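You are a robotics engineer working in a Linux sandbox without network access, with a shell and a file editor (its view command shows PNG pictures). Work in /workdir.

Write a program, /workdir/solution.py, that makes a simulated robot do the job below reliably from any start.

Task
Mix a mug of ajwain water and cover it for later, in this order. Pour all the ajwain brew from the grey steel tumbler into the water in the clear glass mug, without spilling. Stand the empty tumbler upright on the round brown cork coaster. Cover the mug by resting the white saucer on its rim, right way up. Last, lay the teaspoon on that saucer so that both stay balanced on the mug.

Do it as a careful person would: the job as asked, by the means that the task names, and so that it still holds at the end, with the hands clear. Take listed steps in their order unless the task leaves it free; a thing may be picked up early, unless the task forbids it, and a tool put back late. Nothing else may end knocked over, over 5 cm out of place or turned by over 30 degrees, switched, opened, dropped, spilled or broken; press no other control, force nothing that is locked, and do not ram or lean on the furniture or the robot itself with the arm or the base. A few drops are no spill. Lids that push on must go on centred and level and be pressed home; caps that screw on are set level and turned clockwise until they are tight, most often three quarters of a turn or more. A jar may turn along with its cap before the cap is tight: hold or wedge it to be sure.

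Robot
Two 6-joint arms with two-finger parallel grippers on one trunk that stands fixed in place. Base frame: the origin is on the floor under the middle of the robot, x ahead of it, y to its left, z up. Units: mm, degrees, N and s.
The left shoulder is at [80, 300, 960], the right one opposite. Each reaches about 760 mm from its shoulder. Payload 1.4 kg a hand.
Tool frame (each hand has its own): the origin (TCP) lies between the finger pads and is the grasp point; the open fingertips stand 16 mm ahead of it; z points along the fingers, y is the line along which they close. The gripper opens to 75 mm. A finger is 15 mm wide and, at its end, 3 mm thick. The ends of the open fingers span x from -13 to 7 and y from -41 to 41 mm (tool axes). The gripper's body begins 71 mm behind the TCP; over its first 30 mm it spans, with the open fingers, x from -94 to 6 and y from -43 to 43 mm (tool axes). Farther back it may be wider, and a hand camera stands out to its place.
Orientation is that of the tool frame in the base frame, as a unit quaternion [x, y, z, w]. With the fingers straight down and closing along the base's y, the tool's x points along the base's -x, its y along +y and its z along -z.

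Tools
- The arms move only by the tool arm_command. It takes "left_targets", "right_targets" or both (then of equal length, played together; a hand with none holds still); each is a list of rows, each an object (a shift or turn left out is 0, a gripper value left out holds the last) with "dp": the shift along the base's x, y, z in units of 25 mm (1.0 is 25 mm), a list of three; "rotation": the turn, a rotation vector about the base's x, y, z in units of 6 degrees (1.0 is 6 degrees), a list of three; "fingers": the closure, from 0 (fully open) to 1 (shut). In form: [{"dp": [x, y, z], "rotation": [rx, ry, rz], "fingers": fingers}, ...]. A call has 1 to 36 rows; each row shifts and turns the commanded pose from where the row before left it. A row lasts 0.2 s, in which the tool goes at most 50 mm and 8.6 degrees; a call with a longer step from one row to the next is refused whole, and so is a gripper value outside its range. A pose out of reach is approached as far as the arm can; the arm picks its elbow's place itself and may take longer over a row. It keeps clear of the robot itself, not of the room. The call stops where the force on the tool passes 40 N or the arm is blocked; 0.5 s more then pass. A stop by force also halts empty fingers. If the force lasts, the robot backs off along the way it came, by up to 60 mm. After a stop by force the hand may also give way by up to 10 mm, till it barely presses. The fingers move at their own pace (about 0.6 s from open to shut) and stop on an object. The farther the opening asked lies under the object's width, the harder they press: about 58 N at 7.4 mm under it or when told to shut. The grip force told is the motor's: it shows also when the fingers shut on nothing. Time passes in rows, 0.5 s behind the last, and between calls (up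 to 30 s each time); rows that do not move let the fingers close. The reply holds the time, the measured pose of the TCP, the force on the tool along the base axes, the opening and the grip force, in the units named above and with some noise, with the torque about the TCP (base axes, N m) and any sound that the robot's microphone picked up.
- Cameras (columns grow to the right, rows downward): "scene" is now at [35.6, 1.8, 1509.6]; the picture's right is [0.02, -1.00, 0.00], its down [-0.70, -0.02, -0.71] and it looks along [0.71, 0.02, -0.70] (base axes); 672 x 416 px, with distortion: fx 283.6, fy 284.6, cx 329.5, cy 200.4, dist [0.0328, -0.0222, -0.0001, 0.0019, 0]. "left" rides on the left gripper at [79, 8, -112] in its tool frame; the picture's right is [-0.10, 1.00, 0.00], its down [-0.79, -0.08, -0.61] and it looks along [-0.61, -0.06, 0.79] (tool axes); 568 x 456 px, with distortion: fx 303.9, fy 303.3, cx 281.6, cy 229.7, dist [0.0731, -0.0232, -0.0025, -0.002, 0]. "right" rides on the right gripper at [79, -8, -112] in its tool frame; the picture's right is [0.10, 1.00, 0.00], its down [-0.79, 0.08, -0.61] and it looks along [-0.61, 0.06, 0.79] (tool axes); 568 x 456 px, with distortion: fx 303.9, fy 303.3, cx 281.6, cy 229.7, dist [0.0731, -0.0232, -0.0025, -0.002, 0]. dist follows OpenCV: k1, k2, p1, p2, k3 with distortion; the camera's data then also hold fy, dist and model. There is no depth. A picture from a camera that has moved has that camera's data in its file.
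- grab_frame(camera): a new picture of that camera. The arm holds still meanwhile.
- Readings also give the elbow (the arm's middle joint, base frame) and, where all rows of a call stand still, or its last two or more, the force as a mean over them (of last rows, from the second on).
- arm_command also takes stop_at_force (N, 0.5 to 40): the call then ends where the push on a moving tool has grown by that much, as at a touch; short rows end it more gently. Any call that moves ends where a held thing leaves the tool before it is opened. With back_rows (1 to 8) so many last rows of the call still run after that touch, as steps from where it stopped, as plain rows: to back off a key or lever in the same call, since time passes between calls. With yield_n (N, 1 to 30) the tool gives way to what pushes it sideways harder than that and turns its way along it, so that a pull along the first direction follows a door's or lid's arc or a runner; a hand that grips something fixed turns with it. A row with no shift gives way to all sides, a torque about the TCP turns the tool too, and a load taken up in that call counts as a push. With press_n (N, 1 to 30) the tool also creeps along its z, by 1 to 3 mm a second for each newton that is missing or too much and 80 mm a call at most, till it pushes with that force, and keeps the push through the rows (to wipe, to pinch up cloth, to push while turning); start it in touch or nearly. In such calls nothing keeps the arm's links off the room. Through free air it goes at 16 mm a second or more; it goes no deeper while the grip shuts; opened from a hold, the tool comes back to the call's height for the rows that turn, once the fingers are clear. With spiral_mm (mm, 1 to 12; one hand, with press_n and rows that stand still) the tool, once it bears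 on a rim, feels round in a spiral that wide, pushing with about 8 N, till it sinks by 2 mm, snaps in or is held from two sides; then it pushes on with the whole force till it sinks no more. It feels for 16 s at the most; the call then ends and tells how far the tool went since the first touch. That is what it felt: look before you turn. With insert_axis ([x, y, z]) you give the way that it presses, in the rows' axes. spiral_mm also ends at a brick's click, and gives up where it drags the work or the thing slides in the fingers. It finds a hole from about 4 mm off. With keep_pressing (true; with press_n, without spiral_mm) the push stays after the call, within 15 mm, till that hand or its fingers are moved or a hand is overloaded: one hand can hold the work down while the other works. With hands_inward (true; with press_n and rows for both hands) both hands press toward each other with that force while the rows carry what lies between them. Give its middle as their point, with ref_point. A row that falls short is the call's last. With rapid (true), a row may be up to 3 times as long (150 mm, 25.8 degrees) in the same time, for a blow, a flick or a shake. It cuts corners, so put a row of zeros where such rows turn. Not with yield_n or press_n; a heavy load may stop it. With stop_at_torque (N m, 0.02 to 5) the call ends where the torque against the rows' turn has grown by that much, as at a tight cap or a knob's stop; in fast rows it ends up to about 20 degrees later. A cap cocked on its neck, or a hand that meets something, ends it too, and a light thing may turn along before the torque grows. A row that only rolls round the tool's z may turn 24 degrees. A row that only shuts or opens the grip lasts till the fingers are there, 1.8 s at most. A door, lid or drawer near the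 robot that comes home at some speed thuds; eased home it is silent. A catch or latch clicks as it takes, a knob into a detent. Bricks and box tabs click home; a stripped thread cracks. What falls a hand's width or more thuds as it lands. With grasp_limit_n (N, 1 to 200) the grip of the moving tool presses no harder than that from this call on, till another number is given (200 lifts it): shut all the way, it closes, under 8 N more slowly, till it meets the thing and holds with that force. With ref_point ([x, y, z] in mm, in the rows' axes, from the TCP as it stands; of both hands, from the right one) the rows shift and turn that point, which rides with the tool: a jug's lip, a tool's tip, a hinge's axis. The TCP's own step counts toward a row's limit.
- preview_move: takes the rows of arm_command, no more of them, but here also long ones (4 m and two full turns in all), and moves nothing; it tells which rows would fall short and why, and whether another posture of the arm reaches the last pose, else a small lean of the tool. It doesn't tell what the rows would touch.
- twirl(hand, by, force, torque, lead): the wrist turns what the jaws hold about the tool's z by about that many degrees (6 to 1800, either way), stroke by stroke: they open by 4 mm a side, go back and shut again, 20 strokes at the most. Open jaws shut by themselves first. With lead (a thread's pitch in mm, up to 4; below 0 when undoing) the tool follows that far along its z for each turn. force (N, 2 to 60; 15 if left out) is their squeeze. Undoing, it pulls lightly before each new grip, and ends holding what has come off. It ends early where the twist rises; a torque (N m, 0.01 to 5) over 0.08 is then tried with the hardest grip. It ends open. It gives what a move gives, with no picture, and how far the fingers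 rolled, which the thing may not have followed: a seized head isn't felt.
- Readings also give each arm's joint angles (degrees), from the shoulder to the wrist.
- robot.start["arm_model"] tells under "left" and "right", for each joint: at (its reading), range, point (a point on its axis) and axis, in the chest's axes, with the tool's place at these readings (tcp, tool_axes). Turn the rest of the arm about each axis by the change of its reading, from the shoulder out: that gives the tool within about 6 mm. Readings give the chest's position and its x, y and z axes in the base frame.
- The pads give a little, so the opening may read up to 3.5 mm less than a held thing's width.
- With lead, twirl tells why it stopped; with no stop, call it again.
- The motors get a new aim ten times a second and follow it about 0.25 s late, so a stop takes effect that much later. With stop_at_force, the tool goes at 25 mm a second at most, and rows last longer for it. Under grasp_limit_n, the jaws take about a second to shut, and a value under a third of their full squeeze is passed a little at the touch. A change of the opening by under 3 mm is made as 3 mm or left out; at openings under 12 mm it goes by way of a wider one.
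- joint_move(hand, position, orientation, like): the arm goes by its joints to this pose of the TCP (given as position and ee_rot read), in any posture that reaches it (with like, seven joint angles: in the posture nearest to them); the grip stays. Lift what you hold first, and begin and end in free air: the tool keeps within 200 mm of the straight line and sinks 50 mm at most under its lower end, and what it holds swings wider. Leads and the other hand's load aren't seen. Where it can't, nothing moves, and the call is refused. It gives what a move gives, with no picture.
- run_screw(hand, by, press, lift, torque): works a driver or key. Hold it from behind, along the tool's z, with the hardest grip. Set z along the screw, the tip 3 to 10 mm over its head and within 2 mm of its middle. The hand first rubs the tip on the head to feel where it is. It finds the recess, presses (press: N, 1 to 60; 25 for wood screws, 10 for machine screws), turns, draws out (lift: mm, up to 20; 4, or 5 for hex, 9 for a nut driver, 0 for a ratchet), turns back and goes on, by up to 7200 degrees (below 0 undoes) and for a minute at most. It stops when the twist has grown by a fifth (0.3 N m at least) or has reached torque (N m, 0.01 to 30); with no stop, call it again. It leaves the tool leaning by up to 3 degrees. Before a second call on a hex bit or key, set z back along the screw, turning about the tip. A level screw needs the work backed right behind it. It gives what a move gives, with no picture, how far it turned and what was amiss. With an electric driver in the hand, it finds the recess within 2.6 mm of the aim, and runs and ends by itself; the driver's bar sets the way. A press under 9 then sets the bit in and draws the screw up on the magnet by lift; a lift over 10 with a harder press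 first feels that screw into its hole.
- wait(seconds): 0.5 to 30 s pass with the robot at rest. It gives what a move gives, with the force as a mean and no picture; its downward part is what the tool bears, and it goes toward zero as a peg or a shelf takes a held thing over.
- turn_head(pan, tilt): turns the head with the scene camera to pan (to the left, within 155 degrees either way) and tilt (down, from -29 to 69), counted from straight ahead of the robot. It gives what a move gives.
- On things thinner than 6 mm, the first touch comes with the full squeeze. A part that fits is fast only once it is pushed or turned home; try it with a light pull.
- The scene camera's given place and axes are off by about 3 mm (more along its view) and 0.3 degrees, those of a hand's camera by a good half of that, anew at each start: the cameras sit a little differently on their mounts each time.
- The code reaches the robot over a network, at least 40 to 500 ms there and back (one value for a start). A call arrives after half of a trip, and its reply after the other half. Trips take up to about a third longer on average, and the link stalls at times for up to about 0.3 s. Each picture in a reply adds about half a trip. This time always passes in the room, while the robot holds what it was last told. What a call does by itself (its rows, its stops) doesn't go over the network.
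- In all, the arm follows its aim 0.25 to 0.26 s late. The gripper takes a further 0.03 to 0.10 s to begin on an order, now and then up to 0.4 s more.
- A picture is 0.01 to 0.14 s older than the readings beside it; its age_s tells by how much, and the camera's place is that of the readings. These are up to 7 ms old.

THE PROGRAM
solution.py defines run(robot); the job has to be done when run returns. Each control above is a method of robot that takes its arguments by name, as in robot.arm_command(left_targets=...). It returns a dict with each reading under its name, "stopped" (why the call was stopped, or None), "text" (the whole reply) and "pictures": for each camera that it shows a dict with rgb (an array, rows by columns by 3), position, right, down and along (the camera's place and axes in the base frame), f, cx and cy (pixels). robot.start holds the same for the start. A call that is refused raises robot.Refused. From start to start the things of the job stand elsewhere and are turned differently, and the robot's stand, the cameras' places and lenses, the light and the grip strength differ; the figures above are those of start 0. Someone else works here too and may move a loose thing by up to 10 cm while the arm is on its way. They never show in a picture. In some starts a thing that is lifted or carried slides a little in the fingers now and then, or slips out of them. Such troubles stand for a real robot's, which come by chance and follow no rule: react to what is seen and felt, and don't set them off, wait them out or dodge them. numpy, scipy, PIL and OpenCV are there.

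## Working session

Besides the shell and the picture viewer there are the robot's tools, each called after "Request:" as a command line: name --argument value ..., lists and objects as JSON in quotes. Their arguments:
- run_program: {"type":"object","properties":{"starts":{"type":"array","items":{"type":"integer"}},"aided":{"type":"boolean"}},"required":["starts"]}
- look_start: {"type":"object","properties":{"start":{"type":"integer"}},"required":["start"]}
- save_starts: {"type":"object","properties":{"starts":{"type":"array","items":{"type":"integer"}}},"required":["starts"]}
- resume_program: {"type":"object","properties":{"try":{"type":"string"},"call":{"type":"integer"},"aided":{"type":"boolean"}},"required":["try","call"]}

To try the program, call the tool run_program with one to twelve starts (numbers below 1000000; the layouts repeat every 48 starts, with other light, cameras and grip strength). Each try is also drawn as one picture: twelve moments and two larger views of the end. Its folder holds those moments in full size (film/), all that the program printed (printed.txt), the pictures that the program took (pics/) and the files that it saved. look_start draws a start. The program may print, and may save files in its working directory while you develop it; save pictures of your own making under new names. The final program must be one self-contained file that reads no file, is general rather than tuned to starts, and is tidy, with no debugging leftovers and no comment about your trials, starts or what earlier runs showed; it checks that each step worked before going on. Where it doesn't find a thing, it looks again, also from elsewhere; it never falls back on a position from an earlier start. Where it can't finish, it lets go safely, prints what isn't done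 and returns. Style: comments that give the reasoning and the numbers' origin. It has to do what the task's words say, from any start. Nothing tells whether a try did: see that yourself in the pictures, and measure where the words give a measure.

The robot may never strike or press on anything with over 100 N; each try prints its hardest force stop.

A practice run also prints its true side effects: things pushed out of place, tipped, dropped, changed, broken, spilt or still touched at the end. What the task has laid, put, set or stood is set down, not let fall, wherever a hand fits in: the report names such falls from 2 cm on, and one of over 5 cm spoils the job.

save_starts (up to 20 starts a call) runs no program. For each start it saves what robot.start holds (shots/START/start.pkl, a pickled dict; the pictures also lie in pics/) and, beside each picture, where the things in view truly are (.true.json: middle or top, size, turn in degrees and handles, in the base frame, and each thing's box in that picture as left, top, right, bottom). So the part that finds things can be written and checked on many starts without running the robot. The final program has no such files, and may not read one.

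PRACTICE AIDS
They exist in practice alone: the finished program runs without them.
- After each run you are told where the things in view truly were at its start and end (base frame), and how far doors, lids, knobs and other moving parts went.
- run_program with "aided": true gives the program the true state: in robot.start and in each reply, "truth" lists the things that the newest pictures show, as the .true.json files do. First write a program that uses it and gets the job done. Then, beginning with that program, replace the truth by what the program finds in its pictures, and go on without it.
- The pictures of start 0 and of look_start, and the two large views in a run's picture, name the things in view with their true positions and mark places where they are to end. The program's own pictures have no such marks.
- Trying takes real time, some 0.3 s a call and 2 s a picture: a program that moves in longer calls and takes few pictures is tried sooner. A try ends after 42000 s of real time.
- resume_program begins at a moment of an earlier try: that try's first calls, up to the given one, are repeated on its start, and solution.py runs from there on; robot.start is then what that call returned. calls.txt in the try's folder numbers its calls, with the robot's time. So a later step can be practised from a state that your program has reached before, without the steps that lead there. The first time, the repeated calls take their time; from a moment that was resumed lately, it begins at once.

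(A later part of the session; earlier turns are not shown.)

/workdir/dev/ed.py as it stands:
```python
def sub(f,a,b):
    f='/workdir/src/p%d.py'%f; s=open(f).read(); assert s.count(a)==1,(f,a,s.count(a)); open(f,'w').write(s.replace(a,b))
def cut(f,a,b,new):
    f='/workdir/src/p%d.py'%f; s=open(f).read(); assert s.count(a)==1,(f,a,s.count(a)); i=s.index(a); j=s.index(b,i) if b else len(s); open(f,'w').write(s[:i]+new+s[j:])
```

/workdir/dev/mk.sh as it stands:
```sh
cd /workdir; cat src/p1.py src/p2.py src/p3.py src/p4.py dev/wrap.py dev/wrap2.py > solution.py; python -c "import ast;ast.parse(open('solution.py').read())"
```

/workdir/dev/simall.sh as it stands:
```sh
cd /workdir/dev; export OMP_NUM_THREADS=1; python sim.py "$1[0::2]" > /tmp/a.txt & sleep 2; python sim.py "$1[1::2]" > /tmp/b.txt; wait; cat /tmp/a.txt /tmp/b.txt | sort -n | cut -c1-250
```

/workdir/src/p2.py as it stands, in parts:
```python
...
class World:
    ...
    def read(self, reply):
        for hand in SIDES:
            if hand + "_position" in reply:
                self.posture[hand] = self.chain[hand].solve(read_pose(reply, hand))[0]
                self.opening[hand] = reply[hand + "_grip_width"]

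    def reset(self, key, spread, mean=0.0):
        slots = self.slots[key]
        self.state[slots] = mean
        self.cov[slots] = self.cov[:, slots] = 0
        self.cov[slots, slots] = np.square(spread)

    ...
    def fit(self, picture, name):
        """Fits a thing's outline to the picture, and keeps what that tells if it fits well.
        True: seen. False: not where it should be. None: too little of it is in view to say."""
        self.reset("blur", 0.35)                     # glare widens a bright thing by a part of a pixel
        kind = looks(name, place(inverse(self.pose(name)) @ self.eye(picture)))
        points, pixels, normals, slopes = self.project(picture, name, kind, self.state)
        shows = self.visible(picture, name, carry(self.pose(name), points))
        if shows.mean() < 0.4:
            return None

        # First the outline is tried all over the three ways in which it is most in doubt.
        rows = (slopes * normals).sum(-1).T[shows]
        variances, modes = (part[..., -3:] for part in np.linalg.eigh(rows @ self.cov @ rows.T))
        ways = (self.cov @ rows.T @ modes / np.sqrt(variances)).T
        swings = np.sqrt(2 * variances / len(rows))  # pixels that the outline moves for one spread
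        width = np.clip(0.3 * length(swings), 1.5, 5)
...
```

View /workdir/dev/t.png

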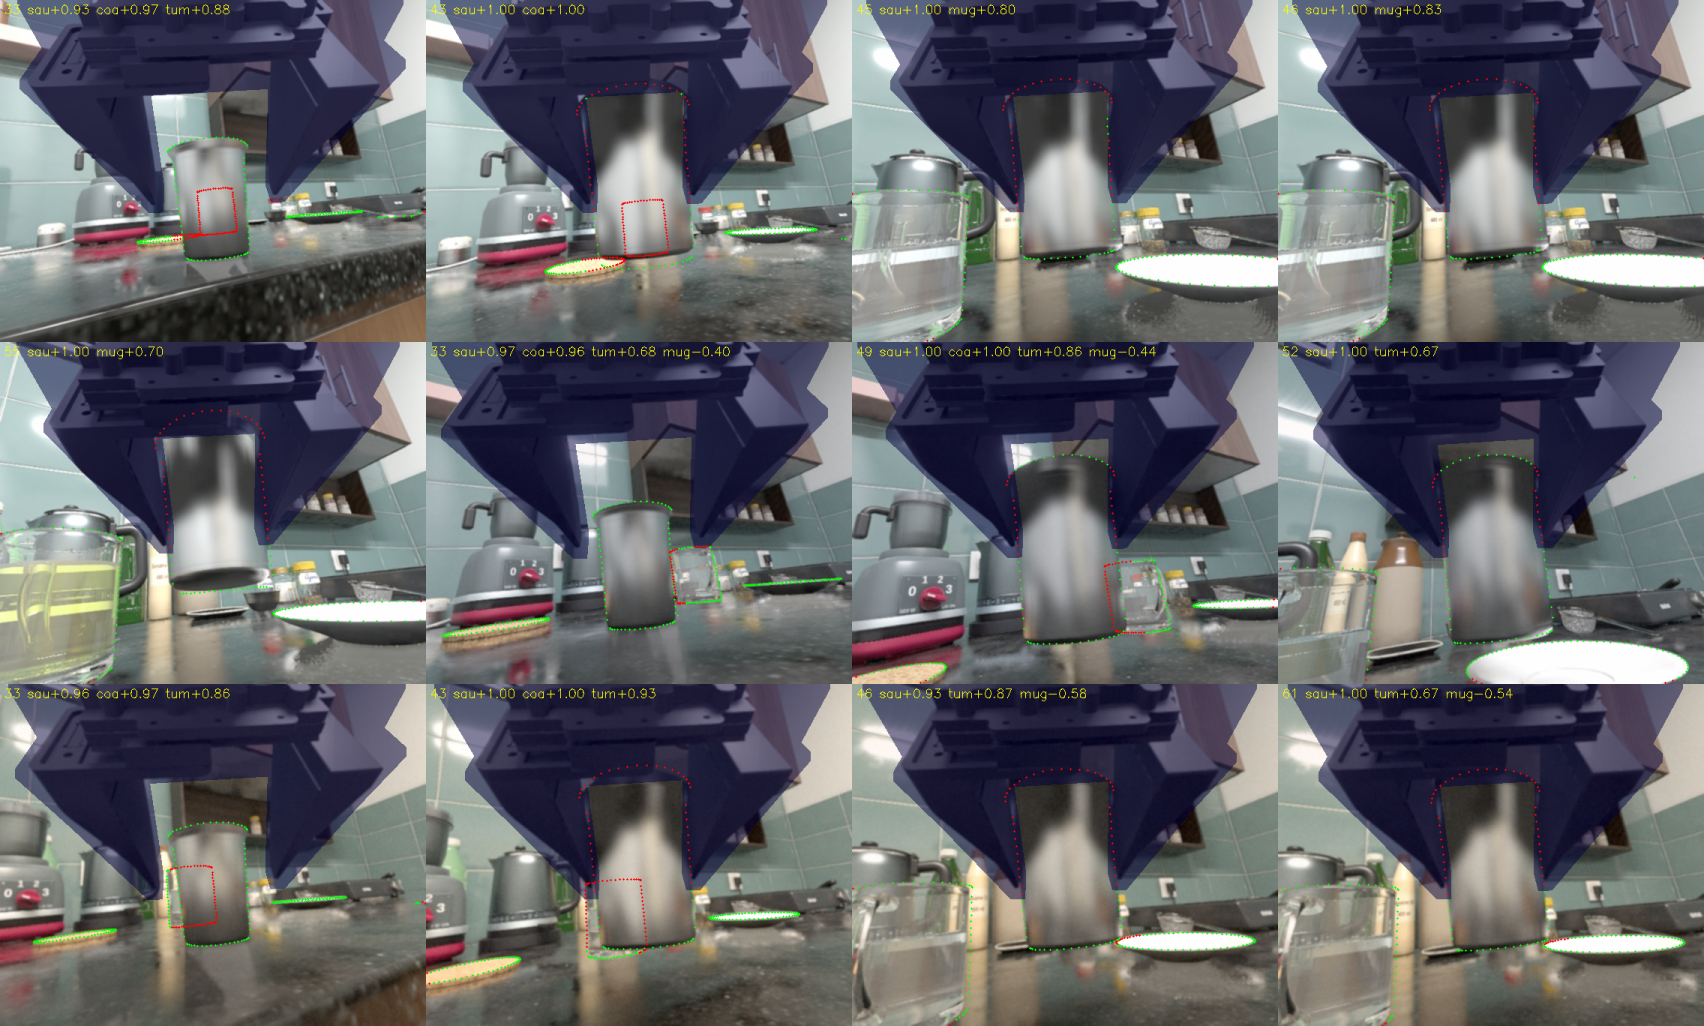

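```bash
cd /workdir/dev; python - <<'E'
from ed import *
s=open('/workdir/src/p2.py').read(); assert s.count("if shows.mean() < 0.4:")==2
open('/workdir/src/p2.py','w').write(s.replace("if shows.mean() < 0.4:","if shows.mean() < least:").replace('''        self.reset("blur", 0.35) ''','''        least = 0.3 if self.holder[name] else 0.4
        self.reset("blur", 0.35) '''))
E
sh simall.sh "[0,2,3,30]"; sh mk.sh
```

```text
0 13s 200 27 tum:L1 11 0 4 sau:R0 1 12 tea:R21 6
2 14s 207 14 tum:L0 13 0 2 sau:R0 1 13 tea:L12 8
3 14s 198 17 tum:L0 16 0 2 sau:L1 1 36 tea:R0 20
30 48s 237 73 tum:L0 13 10r 249 tum:R3 209 2 sau:R0 1 29 tea:R21 24
```

Request:
run_program --starts '[0,2,3]' --aided true

```text
start 0: the program ran to its end; ended at 433 s after 177 calls; force stops 0; side effects: none; picture: runs/013_start0/film.png
truly, at the start (base frame, mm): steel tumbler middle [496.0, 105.0, 957.0], turned -104.0 degrees; glass mug middle [638.0, -82.0, 955.0], turned 169.0 degrees; coaster middle [643.0, 210.0, 913.0], turned -127.0 degrees; saucer middle [598.0, -252.0, 920.0], turned -147.0 degrees; rim of the glass mug top [653.0, -85.0, 1000.0], turned -23.0 degrees; teaspoon middle [401.0, -230.0, 918.0], turned 153.0 degrees; kitchen scale tare button middle [628.0, 409.0, 929.0], slid to -0.0 (shut 0.0, open 2.0)
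truly, at the end (base frame, mm): steel tumbler middle [642.0, 212.0, 963.0], turned -87.0 degrees; glass mug middle [638.0, -82.0, 955.0], turned 169.0 degrees; coaster middle [643.0, 210.0, 913.0], turned -127.0 degrees; saucer middle [655.0, -82.0, 1008.0], turned -145.0 degrees; rim of the glass mug top [653.0, -85.0, 1000.0], turned -23.0 degrees; teaspoon middle [667.0, -78.0, 1022.0], turned -160.0 degrees; kitchen scale tare button middle [628.0, 409.0, 929.0], slid to -0.0 (shut 0.0, open 2.0)
truly, parts that move: kitchen scale tare button slides from 0 (shut) to 2 (open) mm: -0 at the start, -0 to -0 on the way, -0 at the end; grinder dial turns from 0 (shut) to 144 (open) degrees: 0 at the start, 0 to 0 on the way, 0 at the end; kettle switch turns from 0 (shut) to 14 (open) degrees: 0 at the start, 0 to 0 on the way, 0 at the end; top drawer slides from 0 (shut) to 475 (open) mm: 0 at the start, 0 to 0 on the way, 0 at the end; kettle lid turns from 0 (shut) to 82 (open) degrees: -0 at the start, -0 to -0 on the way, -0 at the end; timer dial turns from 0 (shut) to 355 (open) degrees: 0 at the start, 0 to 0 on the way, 0 at the end; right counter cupboard door turns from 0 (shut) to 108 (open) degrees: 0 at the start, 0 to 0 on the way, 0 at the end; narrow unit drawer slides from 0 (shut) to 475 (open) mm: 0 at the start, 0 to 0 on the way, 0 at the end

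start 2: the program ran to its end; ended at 337 s after 168 calls; force stops 0; side effects: none; picture: runs/013_start2/film.png
truly, at the start (base frame, mm): steel tumbler middle [456.0, 103.0, 957.0], turned -33.0 degrees; glass mug middle [614.0, 52.0, 955.0], turned 166.0 degrees; coaster middle [687.0, 206.0, 913.0], turned -61.0 degrees; saucer middle [633.0, -233.0, 920.0], turned 139.0 degrees; rim of the glass mug top [629.0, 48.0, 1000.0], turned -26.0 degrees; teaspoon middle [377.0, -146.0, 918.0], turned -58.0 degrees; narrow unit drawer middle [574.0, -610.0, 781.0], slid to 0.0 (shut 0.0, open 475.0)
truly, at the end (base frame, mm): steel tumbler middle [685.0, 207.0, 963.0], turned -20.0 degrees; glass mug middle [615.0, 52.0, 955.0], turned 166.0 degrees; coaster middle [687.0, 206.0, 913.0], turned -61.0 degrees; saucer middle [629.0, 48.0, 1008.0], turned 163.0 degrees; rim of the glass mug top [629.0, 48.0, 1000.0], turned -26.0 degrees; teaspoon middle [614.0, 54.0, 1020.0], turned -25.0 degrees; kitchen scale tare button middle [628.0, 509.0, 929.0], slid to -0.0 (shut 0.0, open 2.0)
truly, parts that move: narrow unit drawer slides from 0 (shut) to 475 (open) mm: 0 at the start, 0 to 0 on the way, 0 at the end; kitchen scale tare button slides from 0 (shut) to 2 (open) mm: -0 at the start, -0 to -0 on the way, -0 at the end; grinder dial turns from 0 (shut) to 144 (open) degrees: 0 at the start, 0 to 0 on the way, 0 at the end; kettle switch turns from 0 (shut) to 14 (open) degrees: 0 at the start, 0 to 0 on the way, 0 at the end; kettle lid turns from 0 (shut) to 82 (open) degrees: -0 at the start, -0 to -0 on the way, -0 at the end; induction plate heat dial turns from 210 (shut) to 0 (open) degrees: 210 at the start, 210 to 210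 on the way, 210 at the end; right counter cupboard door turns from 0 (shut) to 108 (open) degrees: 0 at the start, 0 to 0 on the way, 0 at the end; top drawer slides from 0 (shut) to 475 (open) mm: 0 at the start, 0 to 0 on the way, 0 at the end

start 3: the program ran to its end; ended at 306 s after 133 calls; force stops 0; side effects: teaspoon was dropped, not set down; teaspoon was let fall 7 cm into its place; picture: runs/013_start3/film.png
truly, at the start (base frame, mm): steel tumbler middle [408.0, 154.0, 957.0], turned -113.0 degrees; glass mug middle [680.0, 27.0, 955.0], turned 13.0 degrees; coaster middle [606.0, 144.0, 913.0], turned 85.0 degrees; saucer middle [595.0, -201.0, 920.0], turned -140.0 degrees; rim of the glass mug top [665.0, 24.0, 1000.0], turned -179.0 degrees; teaspoon middle [395.0, -204.0, 918.0], turned 5.0 degrees; kitchen scale tare button middle [628.0, 409.0, 929.0], slid to -0.0 (shut 0.0, open 2.0)
truly, at the end (base frame, mm): steel tumbler middle [603.0, 145.0, 963.0], turned -116.0 degrees; glass mug middle [680.0, 27.0, 955.0], turned 13.0 degrees; coaster middle [606.0, 144.0, 913.0], turned 85.0 degrees; saucer middle [666.0, 25.0, 1008.0], turned -119.0 degrees; rim of the glass mug top [665.0, 24.0, 1000.0], turned -179.0 degrees; teaspoon middle [404.0, -155.0, 918.0], turned 14.0 degrees; kitchen scale tare button middle [628.0, 409.0, 929.0], slid to -0.0 (shut 0.0, open 2.0)
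truly, parts that move: kitchen scale tare button slides from 0 (shut) to 2 (open) mm: -0 at the start, -0 to -0 on the way, -0 at the end; grinder dial turns from 0 (shut) to 144 (open) degrees: 0 at the start, 0 to 0 on the way, 0 at the end; kettle switch turns from 0 (shut) to 14 (open) degrees: 0 at the start, 0 to 0 on the way, 0 at the end; kettle lid turns from 0 (shut) to 82 (open) degrees: -0 at the start, -0 to -0 on the way, -0 at the end; top drawer slides from 0 (shut) to 475 (open) mm: 0 at the start, 0 to 0 on the way, 0 at the end; right counter cupboard door turns from 0 (shut) to 108 (open) degrees: 0 at the start, 0 to 0 on the way, 0 at the end
~~~~~~^^^^^^^^^^^^^^^^^^^^^^^^^^^^
  File "solution.py", line 679, in send
    raise Slipped(f"the {self.held} slipped out of the fingers")
<run_path>.Slipped: the teaspoon slipped out of the fingers
```

```bash
cd /workdir; tail -n +17 runs/013_start3/dev.txt | grep -v '^  File\|^    [a-z~^ ]*[a-z~^(]' | cut -c1-190; echo; grep -n -A40 'PICK teasp' runs/013_start0/dev.txt | cut -c1-190
```

```text
     #34 scene sau+ coa+ tum+ mug+ tea+
 102 #36 line    l err [ 2.6  0.4  1.7  0.1 -0.3  0.1] w 75.1 | est [402.2 153.5 956.6] 0 | true [408 154 957] tilt 0 yaw -113.0
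 104 #38 settle  l err [-0.2 -0.9 -0.   0.  -0.  -0.1] w 75.1 | est [402.2 153.5 956.6] 0 | true [408 154 957] tilt 0 yaw -113.0
 106 #40 jaws0   l  w 68.0 | est [402.2 153.5 956.6] 0 | true [410 153 958] tilt 3 yaw -113.0
 109 #42 line    l err [ 1.3 -0.7  3.8 -0.2 -0.4 -0.1] w 65.9 | est [401.5 153.  988.4] 0 | true [408 154 991] tilt 7 yaw -113.0
     #43 left  sau+ coa+ tum+ d[-4.3  0.2 -0.3 -0.3  6.9  0.6]
fetch tumbler 12.879862713551615 15.05762064778948 False
     #45 left  sau+ tum+0.74/2 mug+ d[ 2.1  0.2 -1.9 -0.1  2.4  0. ]
     #46 left  sau+ tum+ mug+ d[ 1.8  0.2 -2.  -0.2  3.1  0.2]
     #47 scene sau+ coa+ tea+  find-mug?
     #49 left  tum+ mug+0.85/17 d[ 0.9 -0.2  1.1  0.1 -2.6  0.1]
     #51 left  tum+ mug+ d[ 0.5  0.1  0.4  0.1  2.9 -0.5]
     #53 left  tum+ mug+ d[-0.3  0.4 -0.2 -0.1 -0.7 -0.1]
     #55 left  tum+ mug+ d[-4.5 -0.9  3.5  0.4 -2.5  0. ]
     #59 left  sau+ tum+ mug+0.71/0 d[-2.3  1.   2.8 -0.8 -0.7  0.7]
fetch tumbler 0.0 0.0 False
     #61 left  coa+ tum+ mug+0.71/4 d[-2.6 -0.6  1.   0.3 -0.1  0.3]
     #62 left  coa+ tum+ mug+0.70/1 d[-2.4 -0.6  1.   0.3 -0.4  0.4]
     #63 scene sau+ coa+ mug+ tea+
SET tumbler [600.1 143.9 916.3] lean 0 pitch 19
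 176 #65 line    l err [ 1.3  1.2  2.   0.  -0.1  0.3] w 61.8 | est [601.4 145.2 972.8] 0 | true [604 147 972] tilt 1 yaw -114.0
 178 #67 settle  l err [ 1.3  0.7  0.8 -0.1 -0.2  0. ] w 61.8 | est [601.4 144.6 971.6] 0 | true [604 147 971] tilt 1 yaw -114.0
 181 #69 line    l err [ 0.5 -0.1  3.7 -0.   0.   0.1] w 61.8 | est [600.6 143.8 964.4] 0 | true [604 147 964] tilt 1 yaw -114.0
 184 #72 jaws75  l  w 74.8 | est [600.1 143.9 962.8] 0 | true [604 146 963] tilt 0 yaw -114.0
 188 #74 line    l err [-0.6 -0.1 -3.1  0.  -0.   0.1] w 74.8 | est [600.1 143.9 962.8] 0 | true [604 146 963] tilt 0 yaw -114.0
     #76 scene sau+ coa+ tum+ mug+ tea+
fetch saucer 1.4655846613529238 0.6966819237426493 False
PICK saucer left 1
     #80 left  sau+
     #81 scene tum+ tea+  find-sau?
     #84 left  sau+
     #85 scene sau+ tum+ mug+ tea+
 228 #87 line    l err [ 1.4  0.   2.  -0.1  0.2 -0.1] w 21.6 | est [ 589.6 -203.   920. ] 0 | true [ 595 -201  920] tilt 0 yaw -140.0
 230 #89 settle  l err [ 0.4 -0.  -0.7  0.  -0.1  0. ] w 21.6 | est [ 589.6 -203.   920. ] 0 | true [ 595 -201  920] tilt 0 yaw -140.0
 232 #91 jaws0   l  w 1.6 | est [ 589.6 -203.   920. ] 0 | true [ 597 -202  922] tilt 3 yaw -139.0
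 235 #93 line    l err [ 1.  -0.9 -5.1  0.5  0.5  0.1] w 1.6 | est [ 592.1 -205.1  948.5] 0 | true [ 596 -202  940] tilt 7 yaw -139.0
     #94 left  sau+ d[-0.  -1.   0.7 -6.9  1.6 -1.4]
fetch saucer 0.6241897910180143 0.6954093849717566 False
     #96 left  sau+ coa+ mug+ d[ 0.  -0.6  0.7 -0.3 -0.   0.1]
     #97 left  sau+ coa+ mug+ d[-0.  -0.7  1.3 -0.3 -0.   0.1]
     #98 scene sau+ tea+  find-mug?
SET saucer [660.8  23.  998.4] lean 0 pitch 21
 247 #100 line    l err [ 0.3  1.4 -4.7  0.4  0.4  0.3] w 1.6 | est [ 661.2   24.9 1011. ] 1 | true [ 665   27 1011] tilt 0 yaw -119.0
 254 #106 settle  l err [-0.5 -0.4 -1.7  0.   0.2 -0. ] w 1.6 | est [ 660.2   22.6 1014.4] 0 | true [ 665   26 1013] tilt 0 yaw -119.0
 256 #108 line    l err [ 0.5 -0.5  2.3 -0.3 -0.4 -0.1] w 1.6 | est [ 661.3   22.5 1009.4] 0 | true [ 666   26 1009] tilt 1 yaw -119.0
 260 #111 jaws22  l  w 22.4 | est [ 660.8   23.  1008.4] 0 | true [ 666   25 1008] tilt 1 yaw -119.0
 263 #113 line    l err [-0.1 -0.3 -4.2  0.2  0.5  0.2] w 22.4 | est [ 660.8   23.  1008.4] 0 | true [ 666   25 1008] tilt 1 yaw -119.0
     #116 scene sau+ coa+ tum+ mug+ tea+
fetch teaspoon 31.9177624704095 21.972658617372925 False
PICK teaspoon right 0
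     #119 right coa+ tum+ tea+
     #120 scene sau+ coa+ tum+ mug+ tea+
     #122 right coa+ tum-0.62/3 mug+0.71/1 tea+
     #123 scene sau+ coa+ tum+ mug+  find-tea?
 293 #126 line    r err [-0.6 -0.1  0.8 -0.2 -0.1  0.1] w 30.2 | est [ 399.9 -204.5  917. ] 0 yaw 5 | true [ 395 -204  918] tilt 0 yaw 5.0
 293 #127 settle  r err [-0.6 -0.1  0.8 -0.2 -0.1  0.1] w 30.2 | est [ 399.9 -204.5  917. ] 0 yaw 5 | true [ 395 -204  918] tilt 0 yaw 5.0
 296 #129 jaws0   r  w 7.3 | est [ 399.9 -204.5  917. ] 0 yaw 5 | true [ 395 -205  918] tilt 0 yaw 5.0
 299 #131 line    r err [-1.1 -0.4  1.8 -0.  -0.1 -0. ] w 7.3 | est [ 398.6 -205.6  949.8] 1 yaw 5 | true [ 394 -205  949] tilt 0 yaw 5.0
     #132 right sau-0.54/13 coa+ tum+0.69/4 mug+
fetch teaspoon 16.083587617038134 21.990210643912388 False
   [133] arm_command stopped=stopped in row 12 (right hand): the held thing left the tool; the commanded pose is now the measured one 
Traceback (most recent call last):
<run_path>.Slipped: the teaspoon slipped out of the fingers


66:PICK teaspoon right 21
67-     #115 right coa+ tum+ tea+
68-     #116 scene sau+ coa+ tum+ mug+ tea+
69-     #118 right mug+ tea- find-tea?
70-     #119 scene sau+ coa+ tum+ mug+  find-tea?
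71-     #122 left   find-tea?
72-     #124 left   find-tea?
73-     #130 scene sau+ coa+ tum+ mug+ tea+
74-fetch teaspoon 18.78894879804335 17.46505638407491 False
75:PICK teaspoon right 21
76-     #134 right coa+ tum+ tea+
77-     #135 scene sau+ coa+ tum+ mug+ tea+
78-     #137 right mug+ tea- find-tea?
79-     #138 scene sau+ coa+ tum+ mug+  find-tea?
80-     #141 left   find-tea?
81-     #143 left   find-tea?
82- 378 #148 line    r err [ 0.4  0.7  1.8 -0.2 -0.4  0.1] w 30.4 | est [ 407.2 -230.   917. ] 0 yaw 157 | true [ 401 -230  918] tilt 0 yaw 153.0
83- 378 #149 settle  r err [ 0.4  0.7  1.8 -0.2 -0.4  0.1] w 30.4 | est [ 407.2 -230.   917. ] 0 yaw 157 | true [ 401 -230  918] tilt 0 yaw 153.0
84- 382 #151 jaws0   r  w 5.8 | est [ 407.2 -230.   917. ] 0 yaw 157 | true [ 401 -231  918] tilt 3 yaw 154.0
85- 385 #153 line    r err [ 1.   0.2  2.   0.1 -0.1 -0. ] w 5.8 | est [ 408.6 -229.4  950.9] 1 yaw 157 | true [ 403 -230  950] tilt 3 yaw 155.0
86-     #154 right sau-0.30/2 mug+
87-fetch teaspoon 11.672093615531185 17.122093615531185 False
88-     #156 right sau+
89-     #157 right sau+
90-     #158 scene sau+ coa+ tum+ mug+
91-SET teaspoon [ 667.4  -72.5 1013.8] lean 8 pitch 31
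92- 399 #160 line    r err [ -1.3  -0.4 -14.4  -0.7   1.9   0.3] w 5.8 | est [ 664.9  -73.3 1014. ] 6 yaw -159 | true [ 663  -78 1053] tilt 12 yaw -161.0
93- 410 #167 settle  r err [-1.1  0.6 18.8  0.8 -2.5 -0. ] w 5.6 | est [ 665.7  -72.2 1047.9] 11 yaw -159 | true [ 649  -85 1034] tilt 2 yaw -160.0
94- 415 #169 line    r err [ 7.2  1.4  1.6  0.4 -1.8  0. ] w 5.4 | est [ 674.   -71.4 1020.6] 10 yaw -159 | true [ 665  -79 1022] tilt 7 yaw -160.0
95- 418 #172 jaws30  r  w 29.8 | est [ 667.4  -72.5 1020.8] 0 yaw -159 | true [ 667  -78 1022] tilt 7 yaw -160.0
96- 422 #174 line    r err [-4.8 -1.8 19.5  0.7 -1.9 -0.1] w 29.8 | est [ 667.4  -72.5 1020.8] 0 yaw -159 | true [ 667  -78 1022] tilt 7 yaw -160.0
97-     #177 scene sau+ coa+ tum+ mug+ tea- find-tea? MOVED saucer [2. 2. 0.]
```

View /workdir/runs/013_start0/film.png

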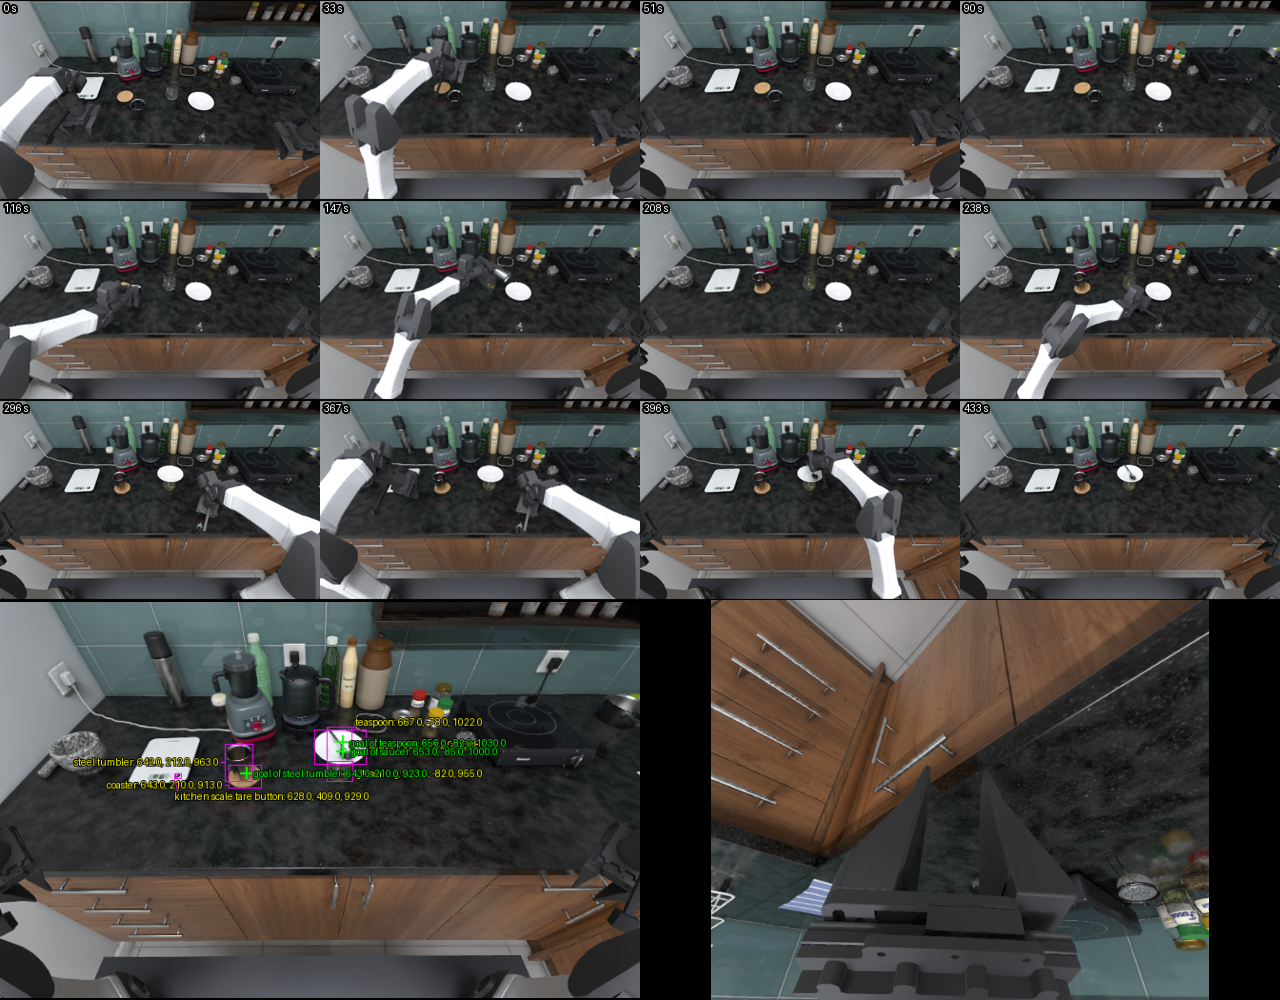

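```bash
cd /workdir; ls; wc -l src/*.py dev/*.py; cat dev/mk.sh; cat src/p1.py
```

```text
dev
pics
runs
shots
solution.py
src
src_v1
start0
   236 src/p1.py
   362 src/p2.py
   195 src/p3.py
   397 src/p4.py
    12 dev/a2.py
    12 dev/a3.py
    64 dev/a4.py
    35 dev/a5.py
    26 dev/a6.py
    20 dev/a7.py
    22 dev/a8.py
    17 dev/b1.py
     9 dev/b2.py
    34 dev/b3.py
    30 dev/b4.py
    10 dev/b5.py
    14 dev/b6.py
    22 dev/b7.py
     9 dev/b8.py
    38 dev/base.py
    11 dev/c1.py
    16 dev/c2.py
    13 dev/c3.py
    11 dev/c4.py
    11 dev/c5.py
    26 dev/cam.py
    15 dev/crops.py
    20 dev/crops2.py
    43 dev/det.py
    34 dev/e1.py
    37 dev/e2.py
    39 dev/e3.py
     4 dev/ed.py
    54 dev/lib.py
    13 dev/mont.py
    15 dev/pic.py
    40 dev/replay.py
    39 dev/sim.py
    11 dev/t1.py
    12 dev/tile.py
    33 dev/wrap.py
    58 dev/wrap2.py
    54 dev/x1.py
  2173 total
cd /workdir; cat src/p1.py src/p2.py src/p3.py src/p4.py dev/wrap.py dev/wrap2.py > solution.py; python -c "import ast;ast.parse(open('solution.py').read())"
import copy
import itertools

import cv2
import numpy as np
from scipy.spatial import KDTree
from scipy.spatial.transform import Rotation

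# Units: mm, degrees, N. Poses are 4x4 matrices; most helpers take whole stacks of them.
COUNTER = 910.0                        # height of the worktop
SIDES = {"left": 1, "right": -1}       # sign of each shoulder's y
OPEN = 75.0                            # the gripper's full opening


class Trouble(Exception):
    """A step cannot be carried out, or did not work."""


class Slipped(Trouble):
    """The hand has lost what it held."""


# ---------------------------------------------------------------- geometry

def shift(x=0.0, y=0.0, z=0.0):
    x, y, z = np.broadcast_arrays(x, y, z)
    pose = np.broadcast_to(np.eye(4), x.shape + (4, 4)).copy()
    pose[..., :3, 3] = np.stack([x, y, z], -1)
    return pose


def turn(axis, degrees):
    i, j = {"x": (1, 2), "y": (2, 0), "z": (0, 1)}[axis]
    angle = np.radians(degrees)
    pose = shift(0 * angle)
    pose[..., i, i] = pose[..., j, j] = np.cos(angle)
    pose[..., j, i], pose[..., i, j] = np.sin(angle), -np.sin(angle)
    return pose


def nudge(step):
    """The pose that is a shift (first three numbers) and a rotation vector (last three)."""
    step = np.asarray(step, float)
    pose = shift(step[..., 0], step[..., 1], step[..., 2])
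    pose[..., :3, :3] = Rotation.from_rotvec(step[..., 3:6], degrees=True).as_matrix()
    return pose


def step_of(pose):
    """The inverse of nudge."""
    return np.concatenate([place(pose), Rotation.from_matrix(pose[..., :3, :3]).as_rotvec(degrees=True)], -1)


def inverse(pose):
    return np.linalg.inv(pose)


def carry(pose, points):
    return np.asarray(points, float) @ np.swapaxes(pose[..., :3, :3], -1, -2) + pose[..., None, :3, 3]


def place(pose):
    return pose[..., :3, 3]


def lean(pose):
    """Angle of the pose's z axis from the vertical."""
    return np.degrees(np.arccos(np.clip(pose[..., 2, 2], -1, 1)))


def bearing(vector):
    return np.degrees(np.arctan2(vector[..., 1], vector[..., 0]))


def wrap(degrees):
    return (degrees + 180) % 360 - 180


def length(vector):
    return np.linalg.norm(vector, axis=-1)


def grid(*axes):
    """Every combination of the given values, as one flat array for each axis."""
    return [a.ravel().astype(float) for a in np.meshgrid(*axes, indexing="ij")]


def arc(radius, height, start=-180, end=180, count=48):
    angle = np.radians(start + (end - start) * (np.arange(count) + 0.5) / count)
    return np.column_stack([radius * np.cos(angle), radius * np.sin(angle), np.full(count, float(height))])


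def aim(heading, pitch, roll=0.0):
    """Tool orientation: fingers along the heading, pitched below the horizontal. At roll 0 they
    close sideways and the hand camera hangs underneath."""
    return turn("z", heading) @ turn("y", pitch) @ turn("x", roll) @ turn("y", 90.0)


def read_pose(reply, hand):
    pose = shift(*reply[hand + "_position"])
    pose[:3, :3] = Rotation.from_quat(reply[hand + "_ee_rot"]).as_matrix()
    return pose


class Picture:
    """One frame with its lens. The pose is the one given with it, errors included."""

    def __init__(self, camera, data):
        self.camera = camera
        self.rgb = cv2.GaussianBlur(np.asarray(data["rgb"], np.float32), (0, 0), 0.7)
        self.pose = shift(*data["position"])
        axes = np.column_stack([data["right"], data["down"], data["along"]])
        self.pose[:3, :3] = Rotation.from_matrix(axes).as_matrix()
        self.focal = np.array([data["f"], data["fy"]], float)
        self.centre = np.array([data["cx"], data["cy"]], float)
        self.dist = np.array(data["dist"], float)
        self.size = np.array(self.rgb.shape[1::-1])
        self.log = log = np.log(self.rgb + 10)       # logarithms: the same contrast in any light
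        edginess = cv2.GaussianBlur(np.hypot(*np.gradient(log, axis=(0, 1))).max(2), (0, 0), 0.8)
        self.channels = np.dstack([log.mean(2), log[..., 0] - log[..., 2], edginess])

    def contrast(self, kind, inner, outer):
        """The step across a thing's edge between pairs of pixels; a clear one is about 1 or more."""
        if kind.endswith("side"):                    # may be lighter or darker than what is behind it
            return 1.5 * length(sample(self.log, inner) - sample(self.log, outer))
        if kind in ("saucer", "coaster"):            # white, and orange
            return (sample(self.rgb, inner) - sample(self.rgb, outer)) @ (
                [0.0033] * 3 if kind == "saucer" else [0.02, 0, -0.02])
        return (sample(self.log, inner) - sample(self.log, outer)).mean(-1) * (2 if kind == "tumbler" else 3)

    def pixels(self, points):
        """Where points, given in the camera's own frame, show. Those behind it land far outside."""
        depth = np.maximum(points[..., 2], 1.0)
        x, y = points[..., 0] / depth, points[..., 1] / depth
        k1, k2, p1, p2, k3 = self.dist
        r2 = np.minimum(x * x + y * y, 2.5)          # the lens polynomial only holds in the picture
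        gain = 1 + r2 * (k1 + r2 * (k2 + r2 * k3))
        bent = [x * gain + 2 * p1 * x * y + p2 * (r2 + 2 * x * x), y * gain + 2 * p2 * x * y + p1 * (r2 + 2 * y * y)]
        return np.stack(bent, -1) * self.focal + self.centre

    def inside(self, pixels, border=3):
        return ((pixels > border) & (pixels < self.size - 1 - border)).all(-1)


def sample(image, pixels):
    """The image's values at any array of pixel places, interpolated."""
    flat = pixels.reshape(-1, 2).astype(np.float32)
    rows = np.pad(flat, ((0, 1024 - len(flat) % 1024), (0, 0))).reshape(-1, 1024, 2)   # remap wants a 2-D map
    values = cv2.remap(image, rows, None, cv2.INTER_LINEAR, borderMode=cv2.BORDER_REPLICATE)
    return values.reshape((-1,) + image.shape[2:])[:len(flat)].reshape(pixels.shape[:-1] + image.shape[2:])


# ---------------------------------------------------------------- kinematics

class Chain:
    """One arm in closed form. A posture is six angles: the heading of the arm's plane, the pitch of
    the upper arm, the bends of the elbow and of the wrist in that plane, the wrist's yaw and roll."""

    def __init__(self, model, chest):
        real = [0, 1, 3, 4, 5, 6]                    # the list of seven holds one dummy joint
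        points = np.array(model["point"])[real] + chest
        axes = np.array(model["axis"])[real]
        tool = shift(*(np.array(model["tcp"]) + chest))
        tool[:3, :3] = Rotation.from_matrix(np.array(model["tool_axes"]).T).as_matrix()
        wrist = points[5] + axes[5] * ((points[4] - points[5]) @ axes[5])    # where the last two axes cross
        self.base = np.r_[points[0, :2], points[1, 2]]
        self.links = [length(a - b) for a, b in itertools.pairwise([self.base, *points[1:4], wrist])]
        self.flange = shift(*-carry(inverse(tool), [wrist])[0])
        posture = self.solve(tool)[0]
        frames = self.frames(posture)
        sense = np.sign([axis @ frame[:3, k] for axis, frame, k in zip(axes, frames, (2, 1, 1, 1, 2, 0))])
        ends = posture[:, None] + sense[:, None] * (np.array(model["range"])[real] - np.array(model["at"])[real, None])
        self.low, self.high = ends.min(1), ends.max(1)
        self.low[2] = 9.0      # a straighter elbow is singular, and would add under 2 mm of reach

    def frames(self, posture):
        """The frames after each of the six joints, and the tool's."""
        angle = np.moveaxis(posture, -1, 0)
        frames = [shift(*self.base) @ turn("z", angle[0])]
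        for link, axis, value in zip(self.links + [0.0], "yyyzx", angle[1:]):
            frames.append(frames[-1] @ shift(link) @ turn(axis, value))
        return frames + [frames[-1] @ turn("y", 90.0) @ self.flange]

    def solve(self, tool, least_bend=0.0):
        """The elbow-up posture nearest to a tool pose, and how far the arm is too short for it."""
        wrist = tool @ inverse(self.flange)
        offset = place(wrist) - self.base
        heading = bearing(offset)
        m = turn("z", -heading) @ wrist @ turn("y", -90.0)
        pitch = np.arctan2(-m[..., 2, 0], m[..., 0, 0])
        yaw = np.arcsin(np.clip(m[..., 1, 0], -1, 1))
        roll = np.arctan2(-m[..., 1, 2], m[..., 1, 1])
        shoulder, upper, fore, last = self.links
        out = length(offset[..., :2]) - shoulder - last * np.cos(pitch)
        up = offset[..., 2] + last * np.sin(pitch)
        span = np.hypot(out, up)
        straightest = np.cos(np.radians(least_bend))
        elbow = np.arccos(np.clip((span ** 2 - upper ** 2 - fore ** 2) / (2 * upper * fore), -1, straightest))
        short = np.maximum(span - np.sqrt(upper ** 2 + fore ** 2 + 2 * upper * fore * straightest), 0)
        lift = -np.arctan2(up, out) - np.arctan2(fore * np.sin(elbow), upper + fore * np.cos(elbow))
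        angles = np.degrees(np.stack([lift, elbow, pitch - lift - elbow, yaw, roll], -1))
        return np.concatenate([heading[..., None], wrap(angles)], -1), short

    def slack(self, posture):
        """Degrees left to the nearest joint limit."""
        return np.minimum(posture - self.low, self.high - posture).min(-1)

    def bend(self, posture, error, load):
        """What the joints truly stand beyond their readings: a zero error each (error[:6]), and sag
        under the weight's torque (error[6:10], degrees per N m, for the joints that carry it)."""
        frames = self.frames(posture)
        joints = [place(f) for f in frames]
        hand = place(frames[6] @ shift(-44, 0, -100))
        # Rough weights of upper arm, forearm, wrist and hand; the sag rates were fitted with these.
        weights = [((joints[1] + joints[2]) / 2, 14), ((joints[2] + joints[3]) / 2, 10), (joints[4], 8),
                   (hand, 7), (joints[6], load)]
        bend = error[..., :6] + 0 * posture
        for joint, axis in ((1, 1), (2, 1), (3, 1), (4, 2)):
            lever = sum(newtons * (point - joints[joint]) for point, newtons in weights[joint - 1:]) / 1000
            about = frames[joint][..., :3, axis]
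            torque = lever[..., 0] * about[..., 1] - lever[..., 1] * about[..., 0]
            bend[..., joint] += error[..., 5 + joint] * torque
        return bend

    def footing(self, error):
        """How the arm's mount is shifted (error[10:13]) and tipped (error[13:15])."""
        return shift(*self.base) @ nudge(error[..., 10:16] * [1, 1, 1, 1, 1, 0]) @ shift(*-self.base)

    def true_pose(self, posture, error, load):
        return self.footing(error) @ self.frames(posture + self.bend(posture, error, load))[-1]

    def true_posture(self, tool, error, load):
        """The readings at which the tool truly has this pose, and their slack (below 0: no such)."""
        posture, short = self.solve(inverse(self.footing(error)) @ tool, self.low[2])
        posture = posture - self.bend(posture, error, load)
        return posture, np.where(short > 0, -short, self.slack(posture))
```

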